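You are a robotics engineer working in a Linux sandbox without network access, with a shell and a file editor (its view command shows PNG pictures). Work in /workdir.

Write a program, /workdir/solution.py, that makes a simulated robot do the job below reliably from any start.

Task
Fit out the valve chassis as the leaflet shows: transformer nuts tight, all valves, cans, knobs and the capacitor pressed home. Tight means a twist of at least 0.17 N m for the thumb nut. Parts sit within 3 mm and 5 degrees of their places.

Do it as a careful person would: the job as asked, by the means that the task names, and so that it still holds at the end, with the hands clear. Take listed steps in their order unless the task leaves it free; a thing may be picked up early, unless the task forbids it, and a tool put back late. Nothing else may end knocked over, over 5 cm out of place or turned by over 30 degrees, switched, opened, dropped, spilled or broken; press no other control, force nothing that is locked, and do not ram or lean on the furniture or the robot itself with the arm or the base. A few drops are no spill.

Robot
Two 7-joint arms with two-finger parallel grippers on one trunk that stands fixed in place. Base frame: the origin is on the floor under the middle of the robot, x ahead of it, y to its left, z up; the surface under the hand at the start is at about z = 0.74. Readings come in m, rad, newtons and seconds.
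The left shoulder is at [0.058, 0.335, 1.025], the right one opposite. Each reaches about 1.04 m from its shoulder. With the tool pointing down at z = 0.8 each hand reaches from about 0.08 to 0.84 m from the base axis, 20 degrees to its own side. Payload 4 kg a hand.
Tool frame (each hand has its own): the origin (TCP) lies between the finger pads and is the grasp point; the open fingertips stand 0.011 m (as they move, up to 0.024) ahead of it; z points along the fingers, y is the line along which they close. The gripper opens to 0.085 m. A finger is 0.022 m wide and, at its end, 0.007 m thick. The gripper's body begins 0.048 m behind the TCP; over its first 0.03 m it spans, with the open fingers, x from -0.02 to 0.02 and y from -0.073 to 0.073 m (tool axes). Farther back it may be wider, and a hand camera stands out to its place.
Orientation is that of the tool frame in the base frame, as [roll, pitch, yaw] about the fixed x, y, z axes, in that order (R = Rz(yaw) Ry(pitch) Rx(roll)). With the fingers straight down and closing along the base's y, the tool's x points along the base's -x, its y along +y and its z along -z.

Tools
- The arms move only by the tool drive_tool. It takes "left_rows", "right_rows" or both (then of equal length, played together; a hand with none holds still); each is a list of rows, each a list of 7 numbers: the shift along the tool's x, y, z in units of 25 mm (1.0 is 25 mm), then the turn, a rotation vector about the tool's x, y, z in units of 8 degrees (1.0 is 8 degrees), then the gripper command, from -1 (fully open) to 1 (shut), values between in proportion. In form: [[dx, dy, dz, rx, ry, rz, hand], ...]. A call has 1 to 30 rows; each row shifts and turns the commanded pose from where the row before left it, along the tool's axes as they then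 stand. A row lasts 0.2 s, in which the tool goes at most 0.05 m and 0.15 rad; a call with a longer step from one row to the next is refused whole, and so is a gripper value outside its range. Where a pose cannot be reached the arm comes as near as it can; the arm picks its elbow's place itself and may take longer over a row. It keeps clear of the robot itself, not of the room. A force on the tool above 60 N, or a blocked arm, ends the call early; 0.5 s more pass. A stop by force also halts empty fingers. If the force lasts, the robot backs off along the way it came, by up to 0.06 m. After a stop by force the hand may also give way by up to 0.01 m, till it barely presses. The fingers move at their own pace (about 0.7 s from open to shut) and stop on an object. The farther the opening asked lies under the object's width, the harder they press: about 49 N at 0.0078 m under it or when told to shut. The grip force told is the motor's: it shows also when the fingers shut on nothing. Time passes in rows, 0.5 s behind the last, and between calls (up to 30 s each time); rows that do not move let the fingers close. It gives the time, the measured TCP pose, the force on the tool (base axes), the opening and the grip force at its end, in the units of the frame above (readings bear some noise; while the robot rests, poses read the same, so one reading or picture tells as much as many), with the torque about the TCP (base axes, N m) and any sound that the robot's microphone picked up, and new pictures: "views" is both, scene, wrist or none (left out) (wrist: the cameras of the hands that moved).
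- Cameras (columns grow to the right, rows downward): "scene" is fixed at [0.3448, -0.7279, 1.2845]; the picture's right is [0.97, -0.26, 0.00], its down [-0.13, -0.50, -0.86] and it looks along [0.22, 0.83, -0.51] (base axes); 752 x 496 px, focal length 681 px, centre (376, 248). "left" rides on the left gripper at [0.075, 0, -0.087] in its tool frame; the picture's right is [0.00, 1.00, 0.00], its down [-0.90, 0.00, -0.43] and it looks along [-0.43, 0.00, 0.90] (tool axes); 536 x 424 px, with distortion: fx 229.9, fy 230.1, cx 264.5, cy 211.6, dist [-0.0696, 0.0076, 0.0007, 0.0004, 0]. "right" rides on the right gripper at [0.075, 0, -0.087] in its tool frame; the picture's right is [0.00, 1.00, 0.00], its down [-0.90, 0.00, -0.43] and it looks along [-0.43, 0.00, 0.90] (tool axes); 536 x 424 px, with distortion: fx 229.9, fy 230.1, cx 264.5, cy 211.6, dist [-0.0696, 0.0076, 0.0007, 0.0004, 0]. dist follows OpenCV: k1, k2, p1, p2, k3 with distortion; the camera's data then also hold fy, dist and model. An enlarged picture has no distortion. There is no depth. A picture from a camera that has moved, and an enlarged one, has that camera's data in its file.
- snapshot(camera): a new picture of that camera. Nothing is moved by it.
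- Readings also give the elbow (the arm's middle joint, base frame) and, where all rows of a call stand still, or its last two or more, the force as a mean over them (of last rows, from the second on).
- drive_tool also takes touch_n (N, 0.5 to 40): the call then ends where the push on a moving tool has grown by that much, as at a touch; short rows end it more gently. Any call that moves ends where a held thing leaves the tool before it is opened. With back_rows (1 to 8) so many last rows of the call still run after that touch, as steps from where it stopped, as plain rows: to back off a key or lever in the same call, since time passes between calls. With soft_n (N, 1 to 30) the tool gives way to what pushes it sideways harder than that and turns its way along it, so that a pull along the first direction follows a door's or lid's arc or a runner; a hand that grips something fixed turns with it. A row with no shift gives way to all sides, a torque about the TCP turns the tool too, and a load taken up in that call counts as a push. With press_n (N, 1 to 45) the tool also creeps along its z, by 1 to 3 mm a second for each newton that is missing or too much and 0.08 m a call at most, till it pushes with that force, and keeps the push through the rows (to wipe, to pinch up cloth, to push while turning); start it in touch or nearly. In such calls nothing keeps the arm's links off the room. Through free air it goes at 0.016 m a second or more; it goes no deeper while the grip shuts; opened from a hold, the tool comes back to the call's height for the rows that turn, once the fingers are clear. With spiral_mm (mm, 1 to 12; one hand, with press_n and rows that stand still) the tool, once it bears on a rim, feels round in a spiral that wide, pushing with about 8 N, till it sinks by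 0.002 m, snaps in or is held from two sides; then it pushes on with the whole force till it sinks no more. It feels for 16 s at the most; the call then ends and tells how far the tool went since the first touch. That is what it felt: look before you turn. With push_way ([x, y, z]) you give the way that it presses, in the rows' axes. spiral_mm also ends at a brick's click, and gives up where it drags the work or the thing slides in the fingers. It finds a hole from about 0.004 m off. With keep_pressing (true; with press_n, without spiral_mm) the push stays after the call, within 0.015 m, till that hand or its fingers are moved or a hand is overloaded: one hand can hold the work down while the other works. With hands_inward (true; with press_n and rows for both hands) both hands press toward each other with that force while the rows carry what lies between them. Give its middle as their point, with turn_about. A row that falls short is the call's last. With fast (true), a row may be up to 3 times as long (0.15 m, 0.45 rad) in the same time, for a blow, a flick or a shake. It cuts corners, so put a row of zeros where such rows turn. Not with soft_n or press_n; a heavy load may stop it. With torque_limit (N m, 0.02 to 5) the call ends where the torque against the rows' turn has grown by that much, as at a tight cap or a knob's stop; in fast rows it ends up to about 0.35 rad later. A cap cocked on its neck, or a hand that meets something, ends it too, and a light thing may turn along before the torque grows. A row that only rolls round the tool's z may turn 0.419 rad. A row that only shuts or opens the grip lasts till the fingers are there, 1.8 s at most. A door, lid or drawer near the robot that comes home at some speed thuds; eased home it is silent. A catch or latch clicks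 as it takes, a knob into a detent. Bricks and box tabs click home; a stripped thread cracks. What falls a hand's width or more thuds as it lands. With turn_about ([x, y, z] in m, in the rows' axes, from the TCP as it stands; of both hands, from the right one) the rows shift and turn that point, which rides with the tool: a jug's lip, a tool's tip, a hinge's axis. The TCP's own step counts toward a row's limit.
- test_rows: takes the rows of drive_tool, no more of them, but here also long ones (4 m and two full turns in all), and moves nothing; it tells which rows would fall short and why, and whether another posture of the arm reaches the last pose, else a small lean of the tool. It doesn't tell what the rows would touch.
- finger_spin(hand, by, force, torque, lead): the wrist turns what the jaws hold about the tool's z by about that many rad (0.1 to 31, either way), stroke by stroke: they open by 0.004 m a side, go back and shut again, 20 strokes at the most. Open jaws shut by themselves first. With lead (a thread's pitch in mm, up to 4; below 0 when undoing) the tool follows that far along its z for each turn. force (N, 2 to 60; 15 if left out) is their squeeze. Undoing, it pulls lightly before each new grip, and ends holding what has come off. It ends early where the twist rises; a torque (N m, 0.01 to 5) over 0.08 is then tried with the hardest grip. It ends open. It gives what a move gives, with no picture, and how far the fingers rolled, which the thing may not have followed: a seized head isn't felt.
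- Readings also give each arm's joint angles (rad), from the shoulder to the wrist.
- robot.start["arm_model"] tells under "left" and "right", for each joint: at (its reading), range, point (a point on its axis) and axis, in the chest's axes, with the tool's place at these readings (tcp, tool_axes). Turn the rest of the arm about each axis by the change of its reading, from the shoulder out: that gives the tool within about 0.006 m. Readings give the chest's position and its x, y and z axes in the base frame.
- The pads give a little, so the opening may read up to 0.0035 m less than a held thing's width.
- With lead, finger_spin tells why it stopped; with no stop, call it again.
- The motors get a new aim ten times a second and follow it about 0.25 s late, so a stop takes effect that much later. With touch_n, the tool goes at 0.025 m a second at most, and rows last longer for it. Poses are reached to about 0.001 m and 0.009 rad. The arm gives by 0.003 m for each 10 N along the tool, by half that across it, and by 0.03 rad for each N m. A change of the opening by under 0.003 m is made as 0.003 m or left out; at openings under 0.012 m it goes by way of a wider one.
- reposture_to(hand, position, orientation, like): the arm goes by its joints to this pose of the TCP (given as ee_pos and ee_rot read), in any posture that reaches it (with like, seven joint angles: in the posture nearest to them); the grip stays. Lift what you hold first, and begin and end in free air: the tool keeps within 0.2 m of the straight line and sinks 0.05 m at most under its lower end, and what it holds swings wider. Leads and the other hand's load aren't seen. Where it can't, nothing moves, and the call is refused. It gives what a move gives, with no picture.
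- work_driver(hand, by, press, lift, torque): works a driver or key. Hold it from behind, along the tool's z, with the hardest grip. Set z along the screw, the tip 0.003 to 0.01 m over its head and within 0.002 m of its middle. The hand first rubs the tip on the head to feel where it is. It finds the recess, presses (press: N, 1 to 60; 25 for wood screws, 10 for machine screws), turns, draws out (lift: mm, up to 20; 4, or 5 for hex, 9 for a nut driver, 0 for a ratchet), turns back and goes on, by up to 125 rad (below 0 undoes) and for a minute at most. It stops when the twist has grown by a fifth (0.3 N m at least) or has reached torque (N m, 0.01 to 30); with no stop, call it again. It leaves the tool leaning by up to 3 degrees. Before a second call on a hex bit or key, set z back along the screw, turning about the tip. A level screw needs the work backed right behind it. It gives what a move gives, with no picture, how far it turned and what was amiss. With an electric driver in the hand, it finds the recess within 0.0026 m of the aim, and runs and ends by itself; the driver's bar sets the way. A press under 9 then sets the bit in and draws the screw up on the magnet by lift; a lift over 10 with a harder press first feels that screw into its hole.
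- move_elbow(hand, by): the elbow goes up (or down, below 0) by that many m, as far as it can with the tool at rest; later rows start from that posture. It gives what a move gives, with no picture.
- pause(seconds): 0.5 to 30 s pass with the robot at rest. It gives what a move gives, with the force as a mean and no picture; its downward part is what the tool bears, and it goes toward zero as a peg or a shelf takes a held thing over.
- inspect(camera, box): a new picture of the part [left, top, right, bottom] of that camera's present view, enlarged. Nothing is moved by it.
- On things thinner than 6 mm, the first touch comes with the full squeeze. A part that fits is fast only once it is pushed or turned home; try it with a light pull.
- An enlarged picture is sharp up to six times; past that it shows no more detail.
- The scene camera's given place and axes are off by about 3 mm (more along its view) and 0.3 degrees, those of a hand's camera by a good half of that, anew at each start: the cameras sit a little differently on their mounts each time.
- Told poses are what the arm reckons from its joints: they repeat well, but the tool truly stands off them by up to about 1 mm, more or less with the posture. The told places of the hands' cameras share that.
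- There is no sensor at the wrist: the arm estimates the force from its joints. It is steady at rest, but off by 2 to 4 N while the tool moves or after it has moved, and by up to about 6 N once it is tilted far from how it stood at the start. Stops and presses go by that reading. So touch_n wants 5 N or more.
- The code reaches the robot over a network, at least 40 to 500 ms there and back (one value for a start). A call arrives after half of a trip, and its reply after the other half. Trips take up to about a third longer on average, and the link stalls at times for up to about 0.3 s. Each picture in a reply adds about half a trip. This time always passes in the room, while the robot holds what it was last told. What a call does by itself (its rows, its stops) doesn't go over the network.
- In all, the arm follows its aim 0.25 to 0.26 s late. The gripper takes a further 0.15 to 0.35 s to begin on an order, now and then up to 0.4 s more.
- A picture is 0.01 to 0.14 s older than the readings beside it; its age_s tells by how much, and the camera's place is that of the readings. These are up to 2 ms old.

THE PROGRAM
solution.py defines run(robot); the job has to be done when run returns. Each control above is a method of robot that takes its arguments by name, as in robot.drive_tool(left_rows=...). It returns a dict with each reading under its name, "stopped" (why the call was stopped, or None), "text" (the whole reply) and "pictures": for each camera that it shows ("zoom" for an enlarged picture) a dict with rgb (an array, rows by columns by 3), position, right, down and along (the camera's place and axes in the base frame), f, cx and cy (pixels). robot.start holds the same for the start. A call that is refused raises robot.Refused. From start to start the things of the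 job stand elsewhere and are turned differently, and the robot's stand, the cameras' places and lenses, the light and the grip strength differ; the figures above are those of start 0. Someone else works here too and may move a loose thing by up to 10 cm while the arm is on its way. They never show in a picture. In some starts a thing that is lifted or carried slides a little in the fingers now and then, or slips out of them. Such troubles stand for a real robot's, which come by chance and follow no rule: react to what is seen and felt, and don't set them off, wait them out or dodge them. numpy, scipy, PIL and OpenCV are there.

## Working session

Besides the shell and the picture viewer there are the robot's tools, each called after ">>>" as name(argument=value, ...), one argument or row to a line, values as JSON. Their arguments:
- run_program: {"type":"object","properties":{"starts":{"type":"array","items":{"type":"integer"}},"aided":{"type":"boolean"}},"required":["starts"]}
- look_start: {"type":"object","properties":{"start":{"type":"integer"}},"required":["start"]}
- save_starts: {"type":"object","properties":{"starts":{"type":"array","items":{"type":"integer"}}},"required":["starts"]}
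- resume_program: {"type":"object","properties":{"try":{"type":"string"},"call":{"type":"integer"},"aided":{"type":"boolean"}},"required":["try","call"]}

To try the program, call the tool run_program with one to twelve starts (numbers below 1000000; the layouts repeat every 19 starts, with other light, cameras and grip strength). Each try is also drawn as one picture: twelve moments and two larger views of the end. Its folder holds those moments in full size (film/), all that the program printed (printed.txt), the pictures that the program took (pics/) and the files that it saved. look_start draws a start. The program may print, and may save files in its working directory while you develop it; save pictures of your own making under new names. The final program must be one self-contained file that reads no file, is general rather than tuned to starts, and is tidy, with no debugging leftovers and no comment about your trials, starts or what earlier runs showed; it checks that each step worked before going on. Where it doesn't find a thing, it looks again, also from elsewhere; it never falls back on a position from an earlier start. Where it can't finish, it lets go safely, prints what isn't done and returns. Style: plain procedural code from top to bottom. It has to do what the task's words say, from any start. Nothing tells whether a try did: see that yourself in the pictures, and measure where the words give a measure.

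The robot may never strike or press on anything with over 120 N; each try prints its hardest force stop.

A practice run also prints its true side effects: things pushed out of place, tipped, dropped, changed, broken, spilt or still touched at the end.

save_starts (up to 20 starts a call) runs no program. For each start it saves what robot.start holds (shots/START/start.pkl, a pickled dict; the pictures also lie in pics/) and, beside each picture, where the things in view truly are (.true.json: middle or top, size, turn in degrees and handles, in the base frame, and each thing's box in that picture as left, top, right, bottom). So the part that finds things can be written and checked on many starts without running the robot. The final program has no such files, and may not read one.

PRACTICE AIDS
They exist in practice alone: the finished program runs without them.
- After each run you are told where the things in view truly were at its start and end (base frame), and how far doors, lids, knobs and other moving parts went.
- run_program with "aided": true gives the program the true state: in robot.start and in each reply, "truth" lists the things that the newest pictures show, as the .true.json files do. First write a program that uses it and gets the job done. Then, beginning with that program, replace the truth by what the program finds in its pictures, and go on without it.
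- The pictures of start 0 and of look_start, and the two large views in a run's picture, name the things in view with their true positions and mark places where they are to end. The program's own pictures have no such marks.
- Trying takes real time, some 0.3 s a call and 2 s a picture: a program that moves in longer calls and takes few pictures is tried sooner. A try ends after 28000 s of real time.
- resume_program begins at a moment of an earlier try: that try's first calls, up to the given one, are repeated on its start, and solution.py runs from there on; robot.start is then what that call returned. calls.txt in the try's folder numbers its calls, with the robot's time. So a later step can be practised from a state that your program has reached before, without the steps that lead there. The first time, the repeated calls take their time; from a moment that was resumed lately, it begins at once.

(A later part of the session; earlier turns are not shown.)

```bash
cd /workdir; cat src/10_head.py src/15_models.py src/20_arm.py
```

```text
"""Fit out the valve chassis in the leaflet's order."""
from contextlib import suppress
from functools import cache
from itertools import combinations, groupby, islice, product
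from types import SimpleNamespace

import cv2
import numpy as np
from scipy.optimize import least_squares, milp
from scipy.spatial.transform import Rotation

HANDS = ("left", "right")
OTHER = {"left": "right", "right": "left"}
SIDE = {"left": 1.0, "right": -1.0}
UP = np.array([0.0, 0.0, 1.0])
TABLE, FAR_EDGE = 0.74, 0.97
FULL_OPEN = 0.085
MAT = np.array([80.0, 140.0, 118.0])
CAMERA_AT = np.array([0.075, 0.0, -0.087])
CAMERA_AXES = np.array([[0.0, -0.903, -0.43], [1.0, 0.0, 0.0], [0.0, -0.43, 0.903]])
PICTURE_SIZE, FOCAL = np.array([536, 424]), 230
SHOULDER = {hand: np.array([0.058, 0.335 * SIDE[hand], 1.025]) for hand in HANDS}
UPPER_ARM, FOREARM, WRIST_BACK = 0.4208, 0.3143, 0.3095
MAX_STRETCH, LOADED_STRETCH = 0.732, 0.705
USUAL_JOINTS = [0.0, 0.45, 0.0, 1.35, 0.0, 1.35, 0.0]
LEAST_JOINTS, MOST_JOINTS = [-1.7, 0.0, -1.7, 0.0, -2.3, -0.5, -3.0], [1.7, 1.5, 1.7, 2.6, 2.3, 2.02, 3.0]
ARM_STIFFNESS, PRESS_SLANT, GRIP_SHARE = 1500, 0.33, 0.66
DETOUR, LOOK_SLACK = 12.0, 0.1


class Trouble(Exception):
    """A step did not work out as it should."""


# ---------------------------------------------------------------- geometry

def unit(v):
    v = np.asarray(v, float)
    return v / np.linalg.norm(v)


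def turn(vector):
    """Rotation matrix of a rotation vector."""
    x, y, z = vector
    angle = np.sqrt(x * x + y * y + z * z)
    if angle < 1e-12:
        return np.eye(3)
    k = np.array([[0, -z, y], [z, 0, -x], [-y, x, 0]]) / angle
    return np.eye(3) + np.sin(angle) * k + (1 - np.cos(angle)) * k @ k


def turn_vector(matrix):
    return Rotation.from_matrix(matrix).as_rotvec()


def yawed(angle):
    return turn([0.0, 0.0, angle])


def heading(angle):
    return np.array([np.cos(angle), np.sin(angle), 0.0])


def swing(a, b):
    """Rotation vector of the shortest turn from direction a to direction b."""
    axis = np.cross(a, b)
    size = np.linalg.norm(axis)
    return axis * (np.arctan2(size, a @ b) / size) if size > 1e-9 else np.zeros(3)


def tool_axes(camera_side, pointing):
    """Tool orientation with the fingers along `pointing` and the camera toward `camera_side`."""
    z = unit(pointing)
    x = unit(camera_side - z * (camera_side @ z))
    return np.column_stack([x, np.cross(z, x), z])


def tip_ahead(opening):
    """How far the fingertips stand ahead of the TCP at this opening."""
    return np.sqrt(0.0575 ** 2 - (opening / 2 - 0.0057) ** 2) - 0.033


def lowest_tip(axes):
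    """The point, in the tool frame, with which the shut fingers first touch a level surface."""
    return np.array([-0.011 * np.clip(axes[2, 0] / 0.1, -1, 1), 0, tip_ahead(0.0)])


# ---------------------------------------------------------------- what the things look like (mm, RGB)

def features(rgb):
    """Colours as two hue values and a brightness, all zero on the bench mat."""
    def raw(colour):
        red, green, blue = np.moveaxis(np.asarray(colour, np.float32), -1, 0)
        total = red + green + blue + 30
        return np.stack([10 * (red - green) / total, 10 * (blue - green) / total, np.log(total)], -1)
    return raw(rgb) - raw(MAT)


def band(low, high, radius, colour, at=(0, 0), taper=1.0, glass=0.0):
    """A round piece of a shape, from `low` to `high` along the shape's axis.

    With `glass` it takes on the hue of what lies under it, and that share of its brightness."""
    angles = np.arange(12) * np.pi / 6
    return prism(low, high, 1.02 * radius * np.column_stack([np.cos(angles), np.sin(angles)]), colour, at, taper, glass)


def block(low, high, size, colour, at=(0, 0)):
    corners = np.tile([[1, 1], [-1, 1], [-1, -1], [1, -1]], (3, 1))
    return prism(low, high, corners * size / 2, colour, at, 1.0, 0.0)


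def prism(low, high, outline, colour, at, taper, glass):
    points = np.column_stack([np.vstack([outline, outline * taper]) + at, np.repeat([low, high], 12)])
    return points, [*features(colour).tolist(), 1.0], glass


def shape(pieces, length, radius=0.0, count=0, pins=0.0, dome=0.0):
    """A kind of thing. Its frame lies at the middle of its length, with z from its base to its top."""
    points = (np.array([piece[0] for piece in pieces]) - [0, 0, length / 2]) / 1000
    return SimpleNamespace(points=points, colours=np.array([piece[1] for piece in pieces]),
                           glass=np.array([piece[2] for piece in pieces]),
                           length=length / 1000, radius=radius / 1000, count=count, pins=pins / 1000, dome=dome / 1000)


def valve(length, radius, count, pins, base, base_colour):
    tint, dome = (31, 59, 47), length - 0.6 * radius
    return shape([band(base, dome, radius, tint, glass=1.8),
                  band(dome, length, 0.9 * radius, tint, taper=0.5, glass=1.0),
                  band(0, 6.5, pins, (95, 115, 105)),
                  band(6.5, base, radius, base_colour),
                  band(base, dome, 0.7 * radius, (62, 68, 62)),
                  band(dome, length - 1.5, 0.75 * radius, (62, 73, 66), taper=0.5)],
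                 length, radius, count, pins, dome=radius)


def standing_valve(length, radius, base):
    equator = length - radius
    return shape([band(6.5, base, radius, (12, 26, 20), glass=0.5),
                  band(base, equator, radius, (52, 96, 79), glass=0.5),
                  band(base, equator, 0.62 * radius, (24, 48, 39), glass=0.5),
                  band(equator - 0.25 * radius, equator + 0.25 * radius, 0.97 * radius, (42, 62, 57)),
                  band(equator + 0.25 * radius, equator + 0.35 * radius, 0.75 * radius, (100, 100, 103)),
                  band(equator + 0.4 * radius, equator + 0.5 * radius, 0.27 * radius, (195, 195, 200))], length)


def transformer(side, face):
    size = SIZES["transformer"]
    return shape([block(0.2, 35, size, side), block(0.1, 0.2, size, face), block(35, 35.1, size, face),
                  block(35.1, 37, (44, 24), YELLOW),
                  *[band(low, low + 0.1, 3.8, BLACK, (0, y)) for low in (0, 35.1) for y in (-26, 26)]], 37, 26, 1)


def nut(collar, side, face):
    return shape([band(0, 0.1, 4, BORE), band(0.1, 0.2, 7, face), band(0.2, 5, 7, collar), band(5, 5.1, 12.4, face),
                  band(5.1, 15.8, 12.4, side), band(15.8, 15.9, 12.4, face), band(15.9, 16, 3, BORE)], 16, 12.6, 2)


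def knob(side, face, inlay):
    return shape([band(0, 0.1, 3.3, BORE), band(0.1, 0.2, 12.8, face), band(0.2, 16, 12.8, side),
                  band(16, 17.9, 12.8, face, taper=0.86), band(17.9, 18, 8, inlay)], 18, 12.8, 2)


def rack(size, holes):
    return shape([block(0, 15, size, RACK_SIDE), block(15, 15.1, size, WOOD),
                  *[band(15.1, 15.2, radius, (85, 65, 45), (x, y)) for x, y, radius in holes]], 15)


BLACK, YELLOW, CREAM, STEEL = (12, 15, 12), (210, 175, 50), (225, 220, 187), (115, 119, 115)
BRASS, WOOD, ALUMINIUM, BLUE = (180, 148, 36), (225, 190, 120), (196, 198, 194), (29, 63, 130)
RACK_SIDE, CHASSIS_SIDE, BORE = (66, 57, 26), (43, 68, 56), (40, 35, 15)
BACKDROPS = np.column_stack([features([MAT, WOOD, ALUMINIUM]), np.zeros(3)])
PLATE, RING_TOP, PLATE_SIZE = 45, 54, (298, 158)
STUDS, SHAFTS, LABELS = ((-108, 0), (-108, 52)), ((20, -57), (100, -57)), ((-14, -60), (66.5, -60))
SOCKETS = {"capacitor": (16.4, 10.6, (58, 85, 165), [(-108, -54)]),
           "large valve": (16.9, 11.2, (55, 55, 53), [(-38, 52)]),
           "tall valve": (11.9, 7.8, (95, 67, 55), [(20, 52), (70, 52), (120, 52)]),
           "small valve": (10.2, 5.3, (200, 198, 186), [(-40, -2), (40, -2), (120, -2)]),
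           "coil can": (13.4, 9.2, (195, 115, 50), [(0, -2), (80, -2)])}
RINGS = [(at, outer, inner, colour) for outer, inner, colour, places in SOCKETS.values() for at in places]
RACK_HOLES = {"small rack": [(-65, 0, 8), (-5, 0, 8), (60, 0, 9.5)],
              "large rack": [(-55, 30, 5.5), (0, 30, 5.5), (55, 30, 5.5),
                             (-85, -30, 10), (-25, -30, 6.8), (30, -30, 6.8), (85, -30, 6.8)]}
LANDMARKS = ([(*at, RING_TOP) for at, *_ in RINGS] + [(*at, PLATE) for at in SHAFTS + LABELS]
             + [(x * PLATE_SIZE[0] / 2, y * PLATE_SIZE[1] / 2, PLATE) for x in (-1, 1) for y in (-1, 1)])
LEAFLET_WIDTH, LEAFLET_SLANT, LEAFLET_LEAN = 0.411, 0.3, np.radians(30)
FLAT_PARTS = ("transformer", "nut", "knob")
USUAL_FIT = {"small valve": 0.72, "tall valve": 0.74, "large valve": 0.73, "screening can": 0.76}
SIZES = {"chassis": (300, 160), "small rack": (190, 60), "large rack": (230, 120), "transformer": (52, 72)}
EASEL = np.array([[x, y, z] for x, z in [(0, 0), (150, 260), (200, 0)] * 4 for y in (-205, 205)])
SHAPES = {
    "chassis": shape([block(0, PLATE, SIZES["chassis"], CHASSIS_SIDE), block(PLATE, PLATE + 0.1, PLATE_SIZE, ALUMINIUM),
                      *[block(PLATE + 0.1, PLATE + 0.2, (34, 8), (110, 110, 108), at) for at in LABELS],
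                      *[band(PLATE, RING_TOP, outer, colour, at) for at, outer, inner, colour in RINGS],
                      *[band(RING_TOP, RING_TOP + 0.1, inner, (42, 36, 32), at) for at, outer, inner, colour in RINGS],
                      *[band(PLATE, 91, 2.5, STEEL, at) for at in STUDS],
                      *[band(PLATE, 48, 6.5, YELLOW, at) for at in SHAFTS],
                      *[band(48, 60.5, 3, STEEL, at) for at in SHAFTS]], 0),
    "leaflet": shape([(EASEL, [*features((175, 172, 165)).tolist(), 1.0], 0.0)], 0),
    "small rack": rack(SIZES["small rack"], RACK_HOLES["small rack"]),
    "large rack": rack(SIZES["large rack"], RACK_HOLES["large rack"]),
    "transformer": transformer((52, 72, 55), (12, 27, 18)),
    "nut": nut((150, 120, 30), (150, 128, 35), (60, 75, 20)),
    "capacitor": shape([band(0, 6.5, 7, (65, 105, 90)), band(6.5, 64.5, 15.5, BLUE), band(64.5, 65, 13, (35, 65, 56))],
                       65, 15.5, 1, 8),
    "large valve": valve(89, 15.5, 1, 9, 26, (60, 44, 37)),
    "tall valve": valve(73, 11, 3, 6, 10, (130, 152, 140)),
    "small valve": valve(51, 9.5, 3, 5, 10, (130, 152, 140)),
    "screening can": shape([band(0, 0.1, 11, BLACK), band(0.1, 58, 13, (31, 37, 35)),
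                            band(58, 58.9, 7, (130, 140, 132)), band(58.9, 59, 4, BLACK)], 59, 13, 3),
    "coil can": shape([band(0, 6.5, 6, (65, 105, 85)), band(6.5, 54.5, 13, (105, 66, 23)), band(54.5, 56, 3, BLACK)],
                      56, 13, 2, 7),
    "knob": knob((190, 186, 150), (160, 155, 120), (45, 58, 18)),
}
# Seen from above, a standing part's side is dim or mirrors what it stands on, and its top mirrors the lamps.
STANDING = {
    "transformer": transformer((12, 27, 18), (52, 72, 55)),
    "nut": nut((150, 105, 20), (50, 62, 22), BRASS),
    "capacitor": shape([band(6.4, 6.5, 13, BLACK), band(6.5, 64.5, 16, BLUE), band(64.5, 65, 13, (175, 175, 180))], 65),
    "large valve": standing_valve(89, 15.5, 26),
    "tall valve": standing_valve(73, 11, 10),
    "small valve": standing_valve(51, 9.5, 10),
    "screening can": shape([band(0, 58, 13, (16, 38, 30), glass=1.0), band(-0.1, 0, 11, BLACK),
                            band(58, 58.1, 13, (50, 52, 50)), band(58.1, 58.9, 6.7, (215, 215, 215)),
                            band(58.9, 59, 4.2, (55, 55, 55))], 59),
    "knob": knob((107, 115, 86), CREAM, YELLOW),
}
PARTS = [kind for kind, model in SHAPES.items() if model.count]

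# The leaflet's steps: each kind with its places on the chassis and the height of its base there.
LEAFLET = [("transformer", [(-108, 26)], PLATE),
           ("nut", STUDS, 80),
           *[(kind, SOCKETS[kind][3], 47.5) for kind in ("capacitor", "large valve", "tall valve", "small valve")],
           ("screening can", SOCKETS["small valve"][3], 46.5),
           ("coil can", SOCKETS["coil can"][3], 47.5),
           ("knob", SHAFTS, 50)]
STEPS = [(kind, (*at, base + 500 * SHAPES[kind].length)) for kind, places, base in LEAFLET for at in places]


def thing(kind, centre, axes):
    return SimpleNamespace(kind=kind, centre=np.array(centre, float), axes=axes, fit=-1.0)


def spot_on(item, x, y, z):
    """A point given in mm in a thing's frame."""
    return item.centre + np.array([x, y, z]).T @ item.axes.T / 1000


def half_height(kind, axes):
    """How far a part that is turned like this reaches up and down from its middle."""
    model = SHAPES[kind]
    if kind in SIZES:
        return np.abs(axes[2]) @ [*SIZES[kind], 1000 * model.length] / 2000
    return model.radius * np.hypot(*axes[:2, 2]) + model.length / 2 * abs(axes[2, 2])


def solids_of(item):
    """A thing as boxes (three half sizes) and cylinders (radius and half length), each with its centre and axes."""
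    model = SHAPES[item.kind]
    if item.kind == "chassis":
        posts = [(at, outer, RING_TOP) for at, outer, *_ in RINGS]
        posts += [(at, 2.5, 91) for at in STUDS] + [(at, 3, 60.5) for at in SHAFTS]
        box = spot_on(item, 0, 0, PLATE / 2), item.axes, np.array([*SIZES["chassis"], PLATE]) / 2000
        return [box] + [(spot_on(item, *at, top / 2), item.axes, np.array([radius, top / 2]) / 1000)
                        for at, radius, top in posts]
    if item.kind == "leaflet":
        axes, half = item.axes @ turn([0, LEAFLET_LEAN, 0]), np.array([0.3, LEAFLET_WIDTH + 0.01, LEAFLET_SLANT]) / 2
        return [(item.centre + axes @ (half * [1, 0, 1]), axes, half)]
    if item.kind in SIZES:
        return [(item.centre, item.axes, np.array([*SIZES[item.kind], 1000 * model.length]) / 2000)]
    return [(item.centre, item.axes, np.array([model.radius, model.length / 2]))]


def clearance(points, solids):
    """The least distance of these points from the solids; below 0 inside one."""
    least = 1.0
    for centre, axes, half in solids:
        local = np.abs((points - centre) @ axes)
        if len(half) == 2:
            local = np.column_stack([np.hypot(local[:, 0], local[:, 1]), local[:, 2]])
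        beyond = local - half
        least = min(least, (np.linalg.norm(np.maximum(beyond, 0), axis=1) + np.minimum(beyond.max(1), 0)).min())
    return least


# ---------------------------------------------------------------- arms

def pose_of(job, hand):
    return np.array(job.now[hand + "_ee_pos"]), Rotation.from_euler("xyz", job.now[hand + "_ee_rot"]).as_matrix()


def apart(a, b):
    """The distance and the angle between two poses."""
    return np.linalg.norm(a[0] - b[0]), np.arccos(np.clip((np.trace(a[1].T @ b[1]) - 1) / 2, -1, 1))


def alike(a, b, distance, angle):
    """Whether two poses lie within this distance and angle of each other."""
    return np.less(apart(a, b), (distance, angle)).all()


def shifted(pose, by):
    return pose[0] + by, pose[1]


def backed_off(pose, distance):
    return shifted(pose, -distance * pose[1][:, 2])


def posture(hand, pose):
    """Stretch, wrist bend, wrist roll and forward tilt of the upper arm at a pose, with the elbow uppermost."""
    reach = pose[0] - WRIST_BACK * pose[1][:, 2] - SHOULDER[hand]
    stretch = np.linalg.norm(reach)
    line, span = reach / stretch, min(max(stretch, 0.12), UPPER_ARM + FOREARM - 1e-4)
    along = (UPPER_ARM ** 2 - FOREARM ** 2 + span ** 2) / (2 * span)
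    elbow = along * line + np.sqrt(UPPER_ARM ** 2 - along ** 2) * unit(UP - line * line[2])
    x, y, z = unit(reach - elbow) @ pose[1]
    return stretch, np.arctan2(np.hypot(x, y), z), np.arctan2(-y, x), np.arccos(line[2]) - np.arccos(along / UPPER_ARM)


def off_trunk(hand, pose):
    """How far the wrist keeps from the trunk's middle and from the other shoulder."""
    x, y, _ = backed_off(pose, WRIST_BACK)[0]
    return np.hypot(x - SHOULDER[hand][0], max(y * SIDE[hand], 0))


def strain(hand, *poses):
    """0 for easy poses, growing toward the arm's limits; above 1 they are not to be used."""
    limits = [max((stretch - 0.68) / (MAX_STRETCH - 0.68), (0.34 - stretch) / 0.06, (bend - 1.7) / 0.25,
                  (0.7 - bend) / 0.35, (abs(roll) - 2.4) / 0.45, (0.38 - tilt) / 0.2)
              for stretch, bend, roll, tilt in (posture(hand, pose) for pose in poses)]
    return max(0.0, *limits, *[(0.22 - off_trunk(hand, pose)) / 0.06 for pose in poses])


def within_reach(hand, pose, kind=None):
    """The pose, drawn in toward the shoulder if the arm, holding a part of this kind, would be overstretched."""
    reach = pose[0] - WRIST_BACK * pose[1][:, 2] - SHOULDER[hand]
    most = LOADED_STRETCH if kind == "transformer" else MAX_STRETCH
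    share = min(1.0, np.sqrt(most ** 2 - reach[2] ** 2) / np.linalg.norm(reach[:2]))
    return shifted(pose, (share - 1) * reach * [1, 1, 0])


@cache
def gripper_points(opening):
    """Points all over the hand at this opening, in the tool frame: one half as boxes with a spacing, then mirrored."""
    gap, tip = 500 * opening, 1000 * tip_ahead(opening)
    boxes = [(-11, 11, gap, gap + 7, tip - 4, tip, 6),
             *[(-11, 11, gap, gap + 10.4 + 0.4 * back, tip - back, tip - back, 7) for back in (7, 13, 20, 27, 34)],
             (-15, 15, gap + 7, gap + 28, tip - 46, tip - 39, 10), (-18, 18, gap + 10, 0.7 * gap + 40, -37, -37, 12),
             (-20, 20, 0, 0.4 * gap + 53, -52, -52, 14), (-20, 20, 0, 73, -75, -75, 14),
             (-55, 100, 0, 18, -83, -83, 18), (-55, 100, 0, 38, -120, -100, 26),
             (-45, 80, 0, 48, -170, -140, 32), (-45, 45, 0, 45, -330, -220, 55)]
    points = []
    for *bounds, spacing in boxes:
        points += product(*[np.linspace(low, high, int(np.ceil((high - low) / spacing)) + 1)
                            for low, high in np.reshape(bounds, (3, 2))])
    return np.vstack([points, np.multiply(points, [1, -1, 1])]) / 1000


def hand_points(pose, opening, hold=None):
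    """Points all over the hand, and over what it holds, in the base frame."""
    points = gripper_points(round(opening, 3))
    if hold:
        points = np.vstack([points, hold.centre + SHAPES[hold.kind].points.reshape(-1, 3)[::3] @ hold.axes.T])
    return pose[0] + points @ pose[1].T


def hand_solids(job, hand, pose):
    """A hand at a pose, with what it holds, as solids."""
    boxes = [((0, 0, -5), (15, 500 * job.now[hand + "_width"] + 28, 29)), ((0, 0, -55), (20, 73, 25)),
             ((22, 0, -125), (78, 48, 45)), ((0, 0, -250), (45, 80))]
    solids = [(pose[0] + pose[1] @ centre / 1000, pose[1], np.array(half) / 1000) for centre, half in boxes]
    return solids + (solids_of(carried(job.hold[hand], pose)) if job.hold[hand] else [])


def obstacles(job, without=None):
    """The solids of all that is known to stand on or round the bench."""
    wall = np.array([0.6, job.wall + 0.5, 1.0]), np.eye(3), np.array([1.0, 0.5, 1.0])
    clutter = np.array([FAR_EDGE + 0.5, 0.0, TABLE]), np.eye(3), np.array([0.5, 1.0, 0.08])
    items = [item for item in fixtures(job) + job.loose if item is not without]
    return [wall, clutter] + [solid for item in items for solid in solids_of(item)]


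def room_at(solids, poses, opening, hold=None):
    """The least gap between a hand at these poses and the solids or the bench."""
    points = np.vstack([hand_points(pose, opening, hold) for pose in poses])
    return min(clearance(points, solids), points[:, 2].min() - TABLE)


def line_to(start, goal, step=0.045):
    """Poses, a row apart, along a straight line."""
    distance, angle = apart(start, goal)
    spin = turn_vector(goal[1] @ start[1].T)
    count = int(np.ceil(max(distance / step, angle / 0.13, 1)))
    return [(start[0] + (goal[0] - start[0]) * share, turn(spin * share) @ start[1])
            for share in np.arange(1, count + 1) / count]


def arc_to(hand, start, goal, roll):
    """Poses, a row apart, with the wrist going straight and rolling, from `roll` on, the way round that it can."""
    lean = swing(start[1][:, 2], goal[1][:, 2])
    twist = turn_vector((turn(lean) @ start[1]).T @ goal[1])[2]
    wrist, last_wrist = backed_off(start, WRIST_BACK)[0], backed_off(goal, WRIST_BACK)[0]

    def at(share):
        axes = turn(lean * share) @ start[1] @ yawed(twist * share)
        return wrist + (last_wrist - wrist) * share + WRIST_BACK * axes[:, 2], axes

    rolls = np.unwrap([roll] + [posture(hand, at(share))[2] for share in np.linspace(0, 1, 9)])
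    twist -= 2 * np.pi * np.round(rolls[-1] / (2 * np.pi))
    fine = [at(share) for share in np.linspace(0, 1, 21)]
    count = int(np.ceil(max(1, *(20 * max(np.divide(apart(a, b), (0.047, 0.14))) for a, b in zip(fine, fine[1:])))))
    return [at(share) for share in np.arange(1, count + 1) / count]


def route(job, hand, goal, other_pose):
    """The lowest way to a pose that keeps the hand and its load clear of everything, the other hand included."""
    start, hold = job.aim[hand], job.hold[hand]
    solids = obstacles(job) + hand_solids(job, OTHER[hand], other_pose)
    opening = max(job.now[hand + "_width"], job.opening[hand])
    roll = SIDE[hand] * job.now[hand + "_joint angles"][6]
    lowest, highest = sorted((start[0][2], goal[0][2]))
    ways = []
    for back, aside in ((0, 0), (0.08, 0), (0, 0.06), (0.16, 0), (0.08, 0.12)):
        for height in (lowest, *(highest + np.array([0, 0.025, 0.05, 0.08, 0.12]))):
            lifts = [np.array([-back * (pose[0][0] > 0.6), aside * SIDE[hand], max(height - pose[0][2], 0)])
                     for pose in (start, goal)]
            first, last = (within_reach(hand, shifted(pose, lift), hold and hold.kind) if lift.any() else pose
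                           for pose, lift in zip((start, goal), lifts))
            across = arc_to(hand, first, last, roll)
            path = line_to(start, first) * (first is not start) + across + line_to(last, goal) * (last is not goal)
            checked = [pose for a, b in zip([start] + path, path) for pose in line_to(a, b, 0.024)
                       if min(np.linalg.norm((pose[0] - end[0])[:2]) for end in (start, goal)) > 0.003]
            ways.append((room_at(solids, [first, last] + checked, opening, hold), path))
            if ways[-1][0] > 0.013:
                return path
    return max(ways, key=lambda way: way[0])[1]


def rows_along(start, poses, opening):
    """Poses as the rows of drive_tool."""
    grip = float(np.clip(1 - 2 * opening / FULL_OPEN, -1, 1))
    rows = []
    for (position, axes), (next_position, next_axes) in zip([start] + poses, poses):
        shift, spin = (next_position - position) @ axes / 0.025, turn_vector(axes.T @ next_axes) / np.radians(8)
        rows.append([*shift.tolist(), *spin.tolist(), grip])
    return rows


def padded(paths):
    count = max(len(poses) for poses in paths.values())
    return {hand: poses + poses[-1:] * (count - len(poses)) for hand, poses in paths.items()}


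def drive(job, paths, **options):
    """Run one hand, or both together, through lists of poses. Tells why they stopped early, if they did."""
    paths = padded(paths)
    rows = {hand + "_rows": rows_along(job.aim[hand], poses, job.opening[hand]) for hand, poses in paths.items()}
    for first in range(0, max(map(len, rows.values())), 30):
        batch = {name: each[first:first + 30] for name, each in rows.items()}
        job.now = job.robot.drive_tool(**batch, views="none", **options)
        if job.now["stopped"]:
            break
    for hand, poses in paths.items():
        measured = pose_of(job, hand)
        distance, angle = apart(poses[-1], measured)
        trust = 1.0 if job.now["stopped"] or "press_n" in options or distance > 0.0025 or angle > 0.02 else 0.3
        job.aim[hand] = (poses[-1][0] + trust * (measured[0] - poses[-1][0]),
                         turn(trust * turn_vector(measured[1] @ poses[-1][1].T)) @ poses[-1][1])
    for hand, hold in job.hold.items():
        if hold and (job.now[hand + "_width"] < 0.008 or "left the tool" in (job.now["stopped"] or "")):
            job.hold[hand] = None
            raise Trouble(f"the {hold.kind} slipped out of the fingers")
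    return job.now["stopped"]


def glide(job, hand, goal, **options):
    """A short straight move; in small steps where it is to end at a touch."""
    return drive(job, {hand: line_to(job.aim[hand], goal, 0.005 if "touch_n" in options else 0.045)}, **options)


def would_meet(job, paths):
    """Whether the two hands would come close to each other if they went their ways together."""
    left, right = padded(paths).values()
    first, second = paths
    return any(clearance(hand_points(a, FULL_OPEN, job.hold[first]), hand_solids(job, second, b)) < 0.03
               for a, b in zip(left[2:-1], right[2:-1]))


def parked(job, hand):
    """A pose out of the other hand's way; on the left it has to keep off the wall."""
    aside = min(job.wall - 0.21, 0.55) if hand == "left" else -0.46
    return np.array([0.44, aside, 0.98]), tool_axes(heading(0), -UP)


def tangled(job, hand):
    joints = np.array(job.now[hand + "_joint angles"])
    return ((joints < LEAST_JOINTS) | (joints > MOST_JOINTS)).any()


def tool_at(job, hand, joints):
    """The tool's pose at these joint angles."""
    model, chest = job.robot.start["arm_model"][hand], np.transpose(job.robot.start["chest axes"])
    position, axes = np.array(model["tcp"]), np.transpose(model["tool_axes"])
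    for point, axis, angle in reversed(list(zip(model["point"], model["axis"], joints - model["at"]))):
        spin = turn(angle * np.array(axis))
        position, axes = point + spin @ (position - point), spin @ axes
    return job.robot.start["chest position"] + chest @ position, chest @ axes


def untangle(job, hand):
    """Bring an arm whose shoulder or wrist has swung over back to its usual posture, in stages, high over the bench."""
    if tangled(job, hand):
        drive(job, {hand: route(job, hand, shifted(parked(job, hand), 0.02 * UP), job.aim[OTHER[hand]])})
    if tangled(job, hand):
        for joints in np.linspace(job.now[hand + "_joint angles"], USUAL_JOINTS, 5)[1:]:
            position, axes = tool_at(job, hand, joints)
            with suppress(job.robot.Refused):
                job.now = job.robot.reposture_to(hand=hand, position=position.tolist(), like=joints.tolist(),
                                                 orientation=Rotation.from_matrix(axes).as_euler("xyz").tolist())
        job.aim[hand] = pose_of(job, hand)


def raise_elbow(job, hand):
    """Bring the elbow of an empty hand back on top, from where it has swung to in the course of the work."""
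    sag = SHOULDER[hand][2] + UPPER_ARM * np.cos(posture(hand, job.aim[hand])[3]) - job.now[hand + "_elbow"][2]
    if sag > 0.02 and not job.hold[hand]:
        with suppress(job.robot.Refused):
            job.now = job.robot.move_elbow(hand=hand, by=float(sag))


def travel(job, goals, slack=0.01):
    """Bring hands to their poses through free air: together, or in the order given where they would meet."""
    for _ in range(3):
        due = [hand for hand, goal in goals.items() if not alike(job.aim[hand], goal, 0.004, 0.03)]
        if not due:
            return
        for hand in due:
            untangle(job, hand)
            raise_elbow(job, hand)
        others = [job.aim[OTHER[due[0]]], goals[due[0]]]
        paths = {hand: route(job, hand, goals[hand], other) for hand, other in zip(due, others)}
        for group in [{hand: paths[hand]} for hand in due] if len(due) == 2 and would_meet(job, paths) else [paths]:
            if drive(job, group):
                raise Trouble("an arm was stopped on its way")
    missed = [goal for hand, goal in goals.items() if apart(job.aim[hand], goal)[0] > slack]
    if missed:
        job.unreached += missed
        raise Trouble("an arm did not get where it should")


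def send(job, hand, goal, slack=0.01):
    """One hand goes to a pose while the other gets out of its way."""
    travel(job, {OTHER[hand]: parked(job, OTHER[hand]), hand: goal}, slack)


def set_grip(job, hand, opening):
    job.opening[hand] = opening
    drive(job, {hand: [job.aim[hand]]})
    return job.now[hand + "_width"]


def let_go(job, hand, slack):
    job.hold[hand] = None
    set_grip(job, hand, min(job.now[hand + "_width"] + slack, FULL_OPEN))
```

```bash
cd /workdir; cat src/30_camera.py; sed -n 1,200p src/40_find.py
```

```text
# ---------------------------------------------------------------- pictures

def project(view, points):
    local = (np.asarray(points) - view.position) @ view.axes
    return local[..., :2] / np.maximum(local[..., 2:], 0.01) * view.focal + view.centre


def back_project(view, pixels, height):
    """Where the rays through these pixels meet a level plane."""
    pixels = np.asarray(pixels, float)
    rays = np.concatenate([(pixels - view.centre) / view.focal, np.ones(pixels.shape[:-1] + (1,))], -1) @ view.axes.T
    return view.position + rays * ((height - view.position[2]) / rays[..., 2:])


def remount(view, mount):
    """Set a view's camera by the measured error of its mount."""
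    view.position = view.told_position + view.told_axes @ mount[:3]
    view.axes = view.told_axes @ turn(mount[3:])
    return view


def make_view(picture, hand, mount):
    """A picture with its camera, its light evened out so that the bench mat has a standard green all over."""
    rgb = cv2.GaussianBlur(picture["rgb"].astype(np.float32), (0, 0), 0.7)
    sample = cv2.resize(rgb, None, fx=0.25, fy=0.25, interpolation=cv2.INTER_AREA)
    red, green, blue = np.moveaxis(sample, -1, 0)
    mat = (green > 1.35 * red) & (green > blue) & (blue > red) & (green > 35)
    light = np.tile(MAT.astype(np.float32), sample.shape[:2] + (1,))
    if mat.mean() > 0.04:
        blur = 0.25 * picture["f"] * 0.035 / (picture["position"][2] - TABLE)
        weight = (cv2.erode(mat.astype(np.float32), np.ones((3, 3))) * (green / 140) ** 2)[..., None]
        usual = np.percentile(sample[mat], 70, axis=0)
        total = cv2.GaussianBlur(weight, (0, 0), blur)[..., None] + 0.02
        light = (cv2.GaussianBlur(sample * weight, (0, 0), blur) + 0.02 * usual) / total
    told = Rotation.from_matrix(np.column_stack([picture["right"], picture["down"], picture["along"]])).as_matrix()
    view = SimpleNamespace(hand=hand, image=features(rgb * cv2.resize(MAT / light, rgb.shape[1::-1])),
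                           focal=picture["f"], centre=np.array([picture["cx"], picture["cy"]]) - 0.5,
                           told_position=np.array(picture["position"]), told_axes=told)
    return remount(view, mount)


def margin_in(view, points):
    """How many pixels inside the picture these points lie."""
    pixels = project(view, points)
    return np.minimum(pixels, np.array(view.image.shape[1::-1]) - 1 - pixels).min(-1)


def top_view(view, spot, half, scale):
    """The picture as if its camera looked straight down: at the height of `spot` it is a map of `scale` px/m."""
    def lens(camera):
        return np.array([[camera.focal, 0, camera.centre[0]], [0, camera.focal, camera.centre[1]], [0, 0, 1]])

    size = 2 * np.round(np.broadcast_to(half, 2) * scale).astype(int) + 1
    top = SimpleNamespace(position=view.position, axes=np.diag([1.0, -1.0, -1.0]),
                          focal=scale * (view.position[2] - spot[2]),
                          centre=size // 2 - (spot - view.position)[:2] * [scale, -scale])
    warp = lens(view) @ view.axes.T @ top.axes @ np.linalg.inv(lens(top))
    shrink = view.focal / top.focal
    source = cv2.GaussianBlur(view.image, (0, 0), 0.4 * shrink) if shrink > 1.5 else view.image
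    flags = cv2.INTER_LINEAR | cv2.WARP_INVERSE_MAP
    top.image = cv2.warpPerspective(source, warp, size.tolist(), flags=flags)
    top.seen = cv2.warpPerspective(np.ones(source.shape[:2], np.float32), warp, size.tolist(), flags=flags) > 0.99
    return top


def draw(view, canvas, item):
    """Paint a thing as the camera would see it; the fourth channel marks its outline."""
    model = STANDING[item.kind] if item.kind in STANDING and not is_lying(item) else SHAPES[item.kind]
    pixels = np.round(8 * project(view, item.centre + model.points @ item.axes.T)).astype(np.int32)
    eye = (view.position - item.centre) @ item.axes[:, 2]
    distance = np.maximum(model.points[:, 0, 2] - eye, eye - model.points[:, -1, 2])
    foot = item.centre[2] - half_height(item.kind, item.axes)
    seen_through = BACKDROPS[np.searchsorted([0.005, 0.03], foot - TABLE)]
    for i in np.argsort(-distance - (model.glass > 0), kind="stable"):
        colour = model.colours[i] + seen_through * [1, 1, model.glass[i], 0] * (model.glass[i] > 0)
        cv2.fillConvexPoly(canvas, cv2.convexHull(pixels[i]), colour.tolist(), shift=3)


def render(view, items):
    """What a top view would show of these things on the bare mat."""
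    rows, columns = view.image.shape[:2]
    fine = SimpleNamespace(position=view.position, axes=view.axes, focal=2 * view.focal, centre=2 * view.centre + 0.5)
    canvas = np.zeros((2 * rows, 2 * columns, 4), np.float32)
    for item in sorted(items, key=lambda item: (item.kind in PARTS, -np.linalg.norm(item.centre - view.position))):
        draw(fine, canvas, item)
    return cv2.resize(canvas, (columns, rows), interpolation=cv2.INTER_AREA)


def template(top, item, border):
    """A thing alone as a top view would show it, and the pixel of that small picture's corner."""
    pixels = project(top, item.centre + SHAPES[item.kind].points.reshape(-1, 3) @ item.axes.T)
    corner = np.floor(pixels.min(0)).astype(int) - border
    columns, rows = np.ceil(pixels.max(0)).astype(int) - corner + 1 + border
    window = SimpleNamespace(position=top.position, axes=top.axes, focal=top.focal, centre=top.centre - corner,
                             image=np.empty((rows, columns)))
    return render(window, [item]), corner


def set_background(top, items):
    """Prepare a top view for matching, given the things known to be there, whose shades and edges may be a bit off."""
    known = render(top, items)[..., :3].copy()
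    surfaces = features([MAT, WOOD, ALUMINIUM, RACK_SIDE, CHASSIS_SIDE])
    mat, wood, *others = [np.abs(known - colour).sum(-1) < 0.01 for colour in surfaces]
    for plain in [top.seen & each for each in (wood, *others)]:
        if plain.sum() > 200:
            known[plain] += np.clip(np.median(top.image[plain] - known[plain], axis=0), -0.8, 0.8)
    image = np.where(top.seen[..., None], top.image, known)
    top.known, top.rest = known.copy(), ((image - known) ** 2).sum(-1)
    slack = int(np.ceil(0.001 * top.focal / (top.position[2] - TABLE)))
    for shift, axis in product((-slack, slack), (0, 1)) if items else ():
        beside = np.roll(known, shift, axis)
        rest = ((image - beside) ** 2).sum(-1)
        better = rest < top.rest
        top.known[better], top.rest[better] = beside[better], rest[better]
    top.stack = np.dstack([2 * (image - top.known), (top.known ** 2 - image ** 2).sum(-1)])
    top.litter = np.where(mat | wood, top.rest, np.minimum(top.rest, 1.0))
    return top


def peak(scores):
    """Column and row of the best score, and the fraction of a pixel by which the true peak lies off them."""
    y, x = np.add(np.unravel_index(scores[1:-1, 1:-1].argmax(), np.subtract(scores.shape, 2)), 1)
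    lines = scores[y, x - 1:x + 2], scores[y - 1:y + 2, x]
    return x, y, np.array([np.clip((a - c) / min(2 * (a - 2 * b + c), -1e-6), -0.5, 0.5) for a, b, c in lines])


def match(top, item, reach):
    """Slide a thing by up to `reach` to where it and a clean margin round it explain a top view best.

    Its fit is 1 at best, and 0 where it explains nothing."""
    scale = top.focal / (top.position[2] - item.centre[2])
    border, span = int(round(0.004 * scale)), int(np.ceil(reach * scale))
    picture, corner = template(top, item, border)
    rows, columns = picture.shape[:2]
    low = np.maximum(corner - span, 0)
    window = np.s_[low[1]:max(corner[1] + rows + span, 0), low[0]:max(corner[0] + columns + span, 0)]
    found = thing(item.kind, item.centre, item.axes)
    if min(np.subtract(top.rest[window].shape, (rows, columns))) < 2:
        return found
    body = picture[..., 3]
    margin = cv2.dilate(body, cv2.getStructuringElement(cv2.MORPH_ELLIPSE, (2 * border + 1,) * 2)) - body
    scores = cv2.matchTemplate(top.stack[window], picture, cv2.TM_CCORR)
    scores -= cv2.matchTemplate(top.litter[window], margin, cv2.TM_CCORR)
    x, y, fraction = peak(scores)
    under = np.s_[low[1] + y:low[1] + y + rows, low[0] + x:low[0] + x + columns]
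    contrast = picture[..., :3] - top.known[under] * picture[..., 3:]
    found.centre = back_project(top, project(top, item.centre) + low + (x, y) + fraction - corner, item.centre[2])
    found.fit = float(scores[y, x] / ((contrast ** 2).sum() + 1e-6))
    return found


# ---------------------------------------------------------------- finding things

def awkwardness(view, places):
    """Low for a camera that looks straight down on a place and has it well inside its picture."""
    aside, margin = np.linalg.norm((places - view.position)[..., :2], axis=-1), margin_in(view, places)
    return aside + np.maximum(55 - margin, 0) * 0.004 + (margin < 1)


def bench_map(views, height, scale, known=()):
    """All pictures joined into one map at this height, each place taken from the camera nearest above it.

    It also tells how strange a place looks, beside the known things, to any camera near by, and to which."""
    middle, half = np.array([0.63, 0.08, height]), np.array([0.39, 0.74])
    whole = top_view(views[0], middle, half, scale)
    rows, columns = whole.seen.shape
    whole.position, whole.focal, whole.centre = middle + 100 * UP, 100 * scale, np.array([columns // 2, rows // 2])
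    whole.places = back_project(whole, np.dstack(np.meshgrid(np.arange(columns), np.arange(rows))), height)
    whole.strange, whole.witness = np.zeros((rows, columns), np.float32), np.zeros((rows, columns), int)
    awkward = np.array([awkwardness(view, whole.places).astype(np.float32) for view in views])
    nearest, least = awkward.argmin(0), awkward.min(0)
    for i, view in enumerate(views):
        top = set_background(top_view(view, middle, half, scale), known)
        whole.image[nearest == i], whole.seen[nearest == i] = top.image[nearest == i], top.seen[nearest == i]
        stranger = (top.rest > whole.strange) & (awkward[i] < least + 0.05)
        whole.strange[stranger], whole.witness[stranger] = top.rest[stranger], i
    return set_background(whole, [])


def best_of(items):
    return max(items, key=lambda item: item.fit)


def match_all(tops, item, reach):
    matches = [match(top, item, reach) for top in tops]
    found = thing(item.kind, np.mean([each.centre for each in matches], axis=0), item.axes)
    found.fit = np.mean([each.fit for each in matches])
    return found


def refine(tops, item, reach, steps=(8, 4, 2, 1)):
    """Shift and turn a thing, in ever smaller steps of degrees, till it fits these top views best."""
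    best = match_all(tops, item, reach)
    for step in np.radians(steps):
        turned = [thing(best.kind, best.centre, yawed(angle) @ best.axes) for angle in (-step, step)]
        best = best_of([best] + [match_all(tops, each, 0.004) for each in turned])
    return best


def find_large(views, kind, top_height, known):
    """Look for the chassis or a rack all over the bench."""
    whole = set_background(bench_map(views, TABLE + top_height, 250), known)
    centre = [0.63, 0.08, TABLE + SHAPES[kind].length / 2]
    rough = [match(whole, thing(kind, centre, yawed(angle)), 0.8) for angle in np.radians(np.arange(0, 360, 7.2))]
    rough.sort(key=lambda item: item.fit)
    fine = [set_background(bench_map(views, TABLE + top_height, 500), known)]
    return best_of([refine(fine, item, 0.012, (3, 1.5, 0.7, 0.4)) for item in rough[-3:]])


def find_bench(job, views):
    """The outline of the mat, which ends on the left at a wall, and the leaflet, which is known by its foot."""
    whole = bench_map(views, TABLE, 500, [job.chassis])
    red, blue, brightness = np.moveaxis(cv2.blur(whole.image, (3, 3)), -1, 0)
    green = whole.seen & (np.hypot(red, blue) < 0.6)
    mat = cv2.morphologyEx(green.astype(np.uint8), cv2.MORPH_OPEN, np.ones((9, 9))) > 0
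    job.outline = cv2.convexHull(whole.places[mat][:, :2].astype(np.float32))
    job.wall = whole.places[mat.sum(1) > 0.4 * mat.sum(1).max(), 0, 1].max()
    white = whole.seen & (np.hypot(red - 1.7, blue - 0.3) < 0.6) & (brightness > -0.15)
    paper = (white & (whole.strange > 1.5) & (whole.places[..., 0] > 0.7)).astype(np.uint8)
    paper = cv2.morphologyEx(cv2.morphologyEx(paper, cv2.MORPH_OPEN, np.ones((9, 2))), cv2.MORPH_CLOSE, np.ones((5, 5)))
    front = whole.places[np.arange(len(paper)), paper.argmax(1)][paper.any(1)]
    job.furniture, most = [], 50
    for angle in np.radians(np.arange(-20, 20.1, 0.5)) if len(front) else ():
        depth, along, _ = (front @ yawed(angle)).T
        in_line = np.abs(depth - depth[:, None]) < 0.004
        together = in_line & (np.abs(along - along[:, None] - LEAFLET_WIDTH / 2) < LEAFLET_WIDTH / 2 + 0.002)
        foot = front[together[together.sum(1).argmax()]]
        if len(foot) > most:
            job.furniture, most = [thing("leaflet", (foot[0] + foot[-1]) / 2, yawed(angle))], len(foot)


def on_bench(job, point):
    """Whether a point lies on the open mat, short of the clutter at its back."""
    leaflet = [solid for item in job.furniture if item.kind == "leaflet" for solid in solids_of(item)]
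    inside = cv2.pointPolygonTest(job.outline, point[:2].tolist(), True)
    return point[0] < FAR_EDGE - 0.035 and inside > 0.004 and clearance(point[None], leaflet) > 0


def sight_landmarks(job, view, hiding, reach):
    """The chassis's landmarks that a picture shows, each with its pixel."""
    scale = min(2000, 1.2 * view.focal / (view.position[2] - TABLE - PLATE / 1000))
    top = top_view(view, spot_on(job.chassis, 0, 0, PLATE), 0.2, scale)
    weights = np.float32([0.3, 0.3, 1.0])
    image, expected = weights * top.image, weights * render(top, [job.chassis, *fitted_parts(job), *hiding])[..., :3]
    half, span = int(0.018 * scale), int(reach * scale)
    sightings = []
    for mark in [mark for mark in LANDMARKS if all(place[:2] != mark[:2] for _, place in job.fitted)]:
        point = spot_on(job.chassis, *mark)
        pixel = project(top, point)
        u, v = np.round(pixel).astype(int)
        window = np.s_[v - half - span:v + half + span + 1, u - half - span:u + half + span + 1]
        patch = np.s_[v - half:v + half + 1, u - half:u + half + 1]
        if margin_in(top, point) > half + span + 1 and top.seen[patch][2:-2, 2:-2].all():
            scores = cv2.matchTemplate(image[window], expected[patch], cv2.TM_CCOEFF_NORMED)
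            x, y, fraction = peak(scores)
            if scores[y, x] > 0.72 and scores[y, x] == scores.max():
                sightings.append((mark, project(view, back_project(top, pixel + (x, y) + fraction - span, point[2]))))
    return sightings


def fit_chassis(job, views, reach, hiding=(), calibrate=False):
    """Place the chassis by its landmarks and, if asked, measure how the cameras sit. Tells how many landmarks agree."""
    seen = [(view, sight_landmarks(job, view, hiding, reach)) for view in views]
    seen = [(view, *map(np.array, zip(*sightings))) for view, sightings in seen if sightings]
    if sum(len(marks) for _, marks, _ in seen) < 2:
        return 0
    centre, axes, told = job.chassis.centre, job.chassis.axes, np.vstack([marks for _, marks, _ in seen])
    doubt = np.where(np.abs(told[:, 0]) == PLATE_SIZE[0] / 2, 0.001, 0.0005)

    def misses(guess):
        job.chassis.centre, job.chassis.axes = centre + [guess[0], guess[1], 0], yawed(guess[2]) @ axes
        if calibrate:
            job.mount = dict(zip(HANDS, guess[3:].reshape(2, 6)))
        found = [back_project(remount(view, job.mount[view.hand]), pixels, TABLE + marks[:, 2:] / 1000)
                 for view, marks, pixels in seen]
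        return ((np.vstack(found) - spot_on(job.chassis, *told.T))[:, :2] / doubt[:, None]).ravel()

    spread = np.r_[0.002, 0.002, 0.005, ([0.002] * 3 + [0.003] * 3) * 2 * calibrate]
    start = np.r_[0, 0, 0, np.concatenate([job.mount[hand] for hand in HANDS])][:len(spread)]
    answer = least_squares(lambda guess: np.r_[misses(guess), guess / spread], start, x_scale=spread, loss="soft_l1").x
    agreeing = (np.hypot(*misses(answer).reshape(-1, 2).T) < 3).sum()
    for view in views:
        remount(view, job.mount[view.hand])
    return agreeing


def locate_chassis(job, views):
    """Find the chassis in these pictures, where it was or anywhere else."""
    if not job.chassis or fit_chassis(job, views, 0.008) < 10:
        earlier, job.chassis = job.chassis, find_large(views, "chassis", PLATE / 1000, [])
        if fit_chassis(job, views, 0.008) < 6:
            job.chassis = earlier
            raise Trouble("the chassis is not to be seen")


def fitted_parts(job):
    return [thing(kind, spot_on(job.chassis, *place), job.chassis.axes) for kind, place in job.fitted]


def fixtures(job):
    return [job.chassis, *job.furniture, *fitted_parts(job)] if job.chassis else []


def floor_at(job, point):
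    """The height of what a part rests on here: the bench, a rack, the chassis's plate or the transformer on it."""
    boxes = [solids_of(item)[0] for item in fixtures(job) if item.kind in SIZES]
    return max([TABLE] + [centre[2] + half[2] for centre, axes, half in boxes
                          if (np.abs((point - centre) @ axes) < half)[:2].all()])


def on_chassis(job, part):
    return floor_at(job, part.centre) > TABLE + 0.03


def is_lying(part):
    return abs(part.axes[2, 2]) < 0.5


def has_heading(part):
    return is_lying(part) or part.kind == "transformer"


def capsized(part):
    return part.kind in FLAT_PARTS and part.axes[2, 2] < 0.5


def flipped(part):
    return thing(part.kind, part.centre, part.axes @ turn([np.pi, 0, 0]))


def resting_turns(kind):
    """The turns in which a part can rest. Of a lying can's two ends either may be its base."""
    model, on_side = SHAPES[kind], turn([0, np.pi / 2, 0])
    on_end = [np.eye(3)] + [turn([np.pi, 0, 0])] * (not model.dome)
    yaws = [yawed(angle) for angle in np.radians(np.arange(0, 360, 18))]
    if kind == "transformer":
        return ([yaw @ axes for axes in on_end for yaw in yaws[:10]]
                + [yaw @ axes for axes in (on_side, on_side @ yawed(np.pi / 2)) for yaw in yaws])
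    return on_end + [yaw @ on_side for yaw in yaws[:20 if model.dome or kind == "nut" else 10]]


def resting_poses(job, kind, view, place):
    """The ways in which a part seen toward this place may be resting: on the bench, a rack or the chassis."""
    pixel, poses = project(view, place), []
    for floor, pins_at in ((0.0, 0.0), (0.015, 0.0085), (0.045, 0.051), (0.082, 0.082)):
        if not floor or abs(floor_at(job, back_project(view, pixel, TABLE + floor + 0.012)) - TABLE - floor) < 0.001:
            for axes in resting_turns(kind):
                base = pins_at if SHAPES[kind].pins and axes[2, 2] > 0.5 else floor
                poses.append(thing(kind, back_project(view, pixel, TABLE + base + half_height(kind, axes)), axes))
```

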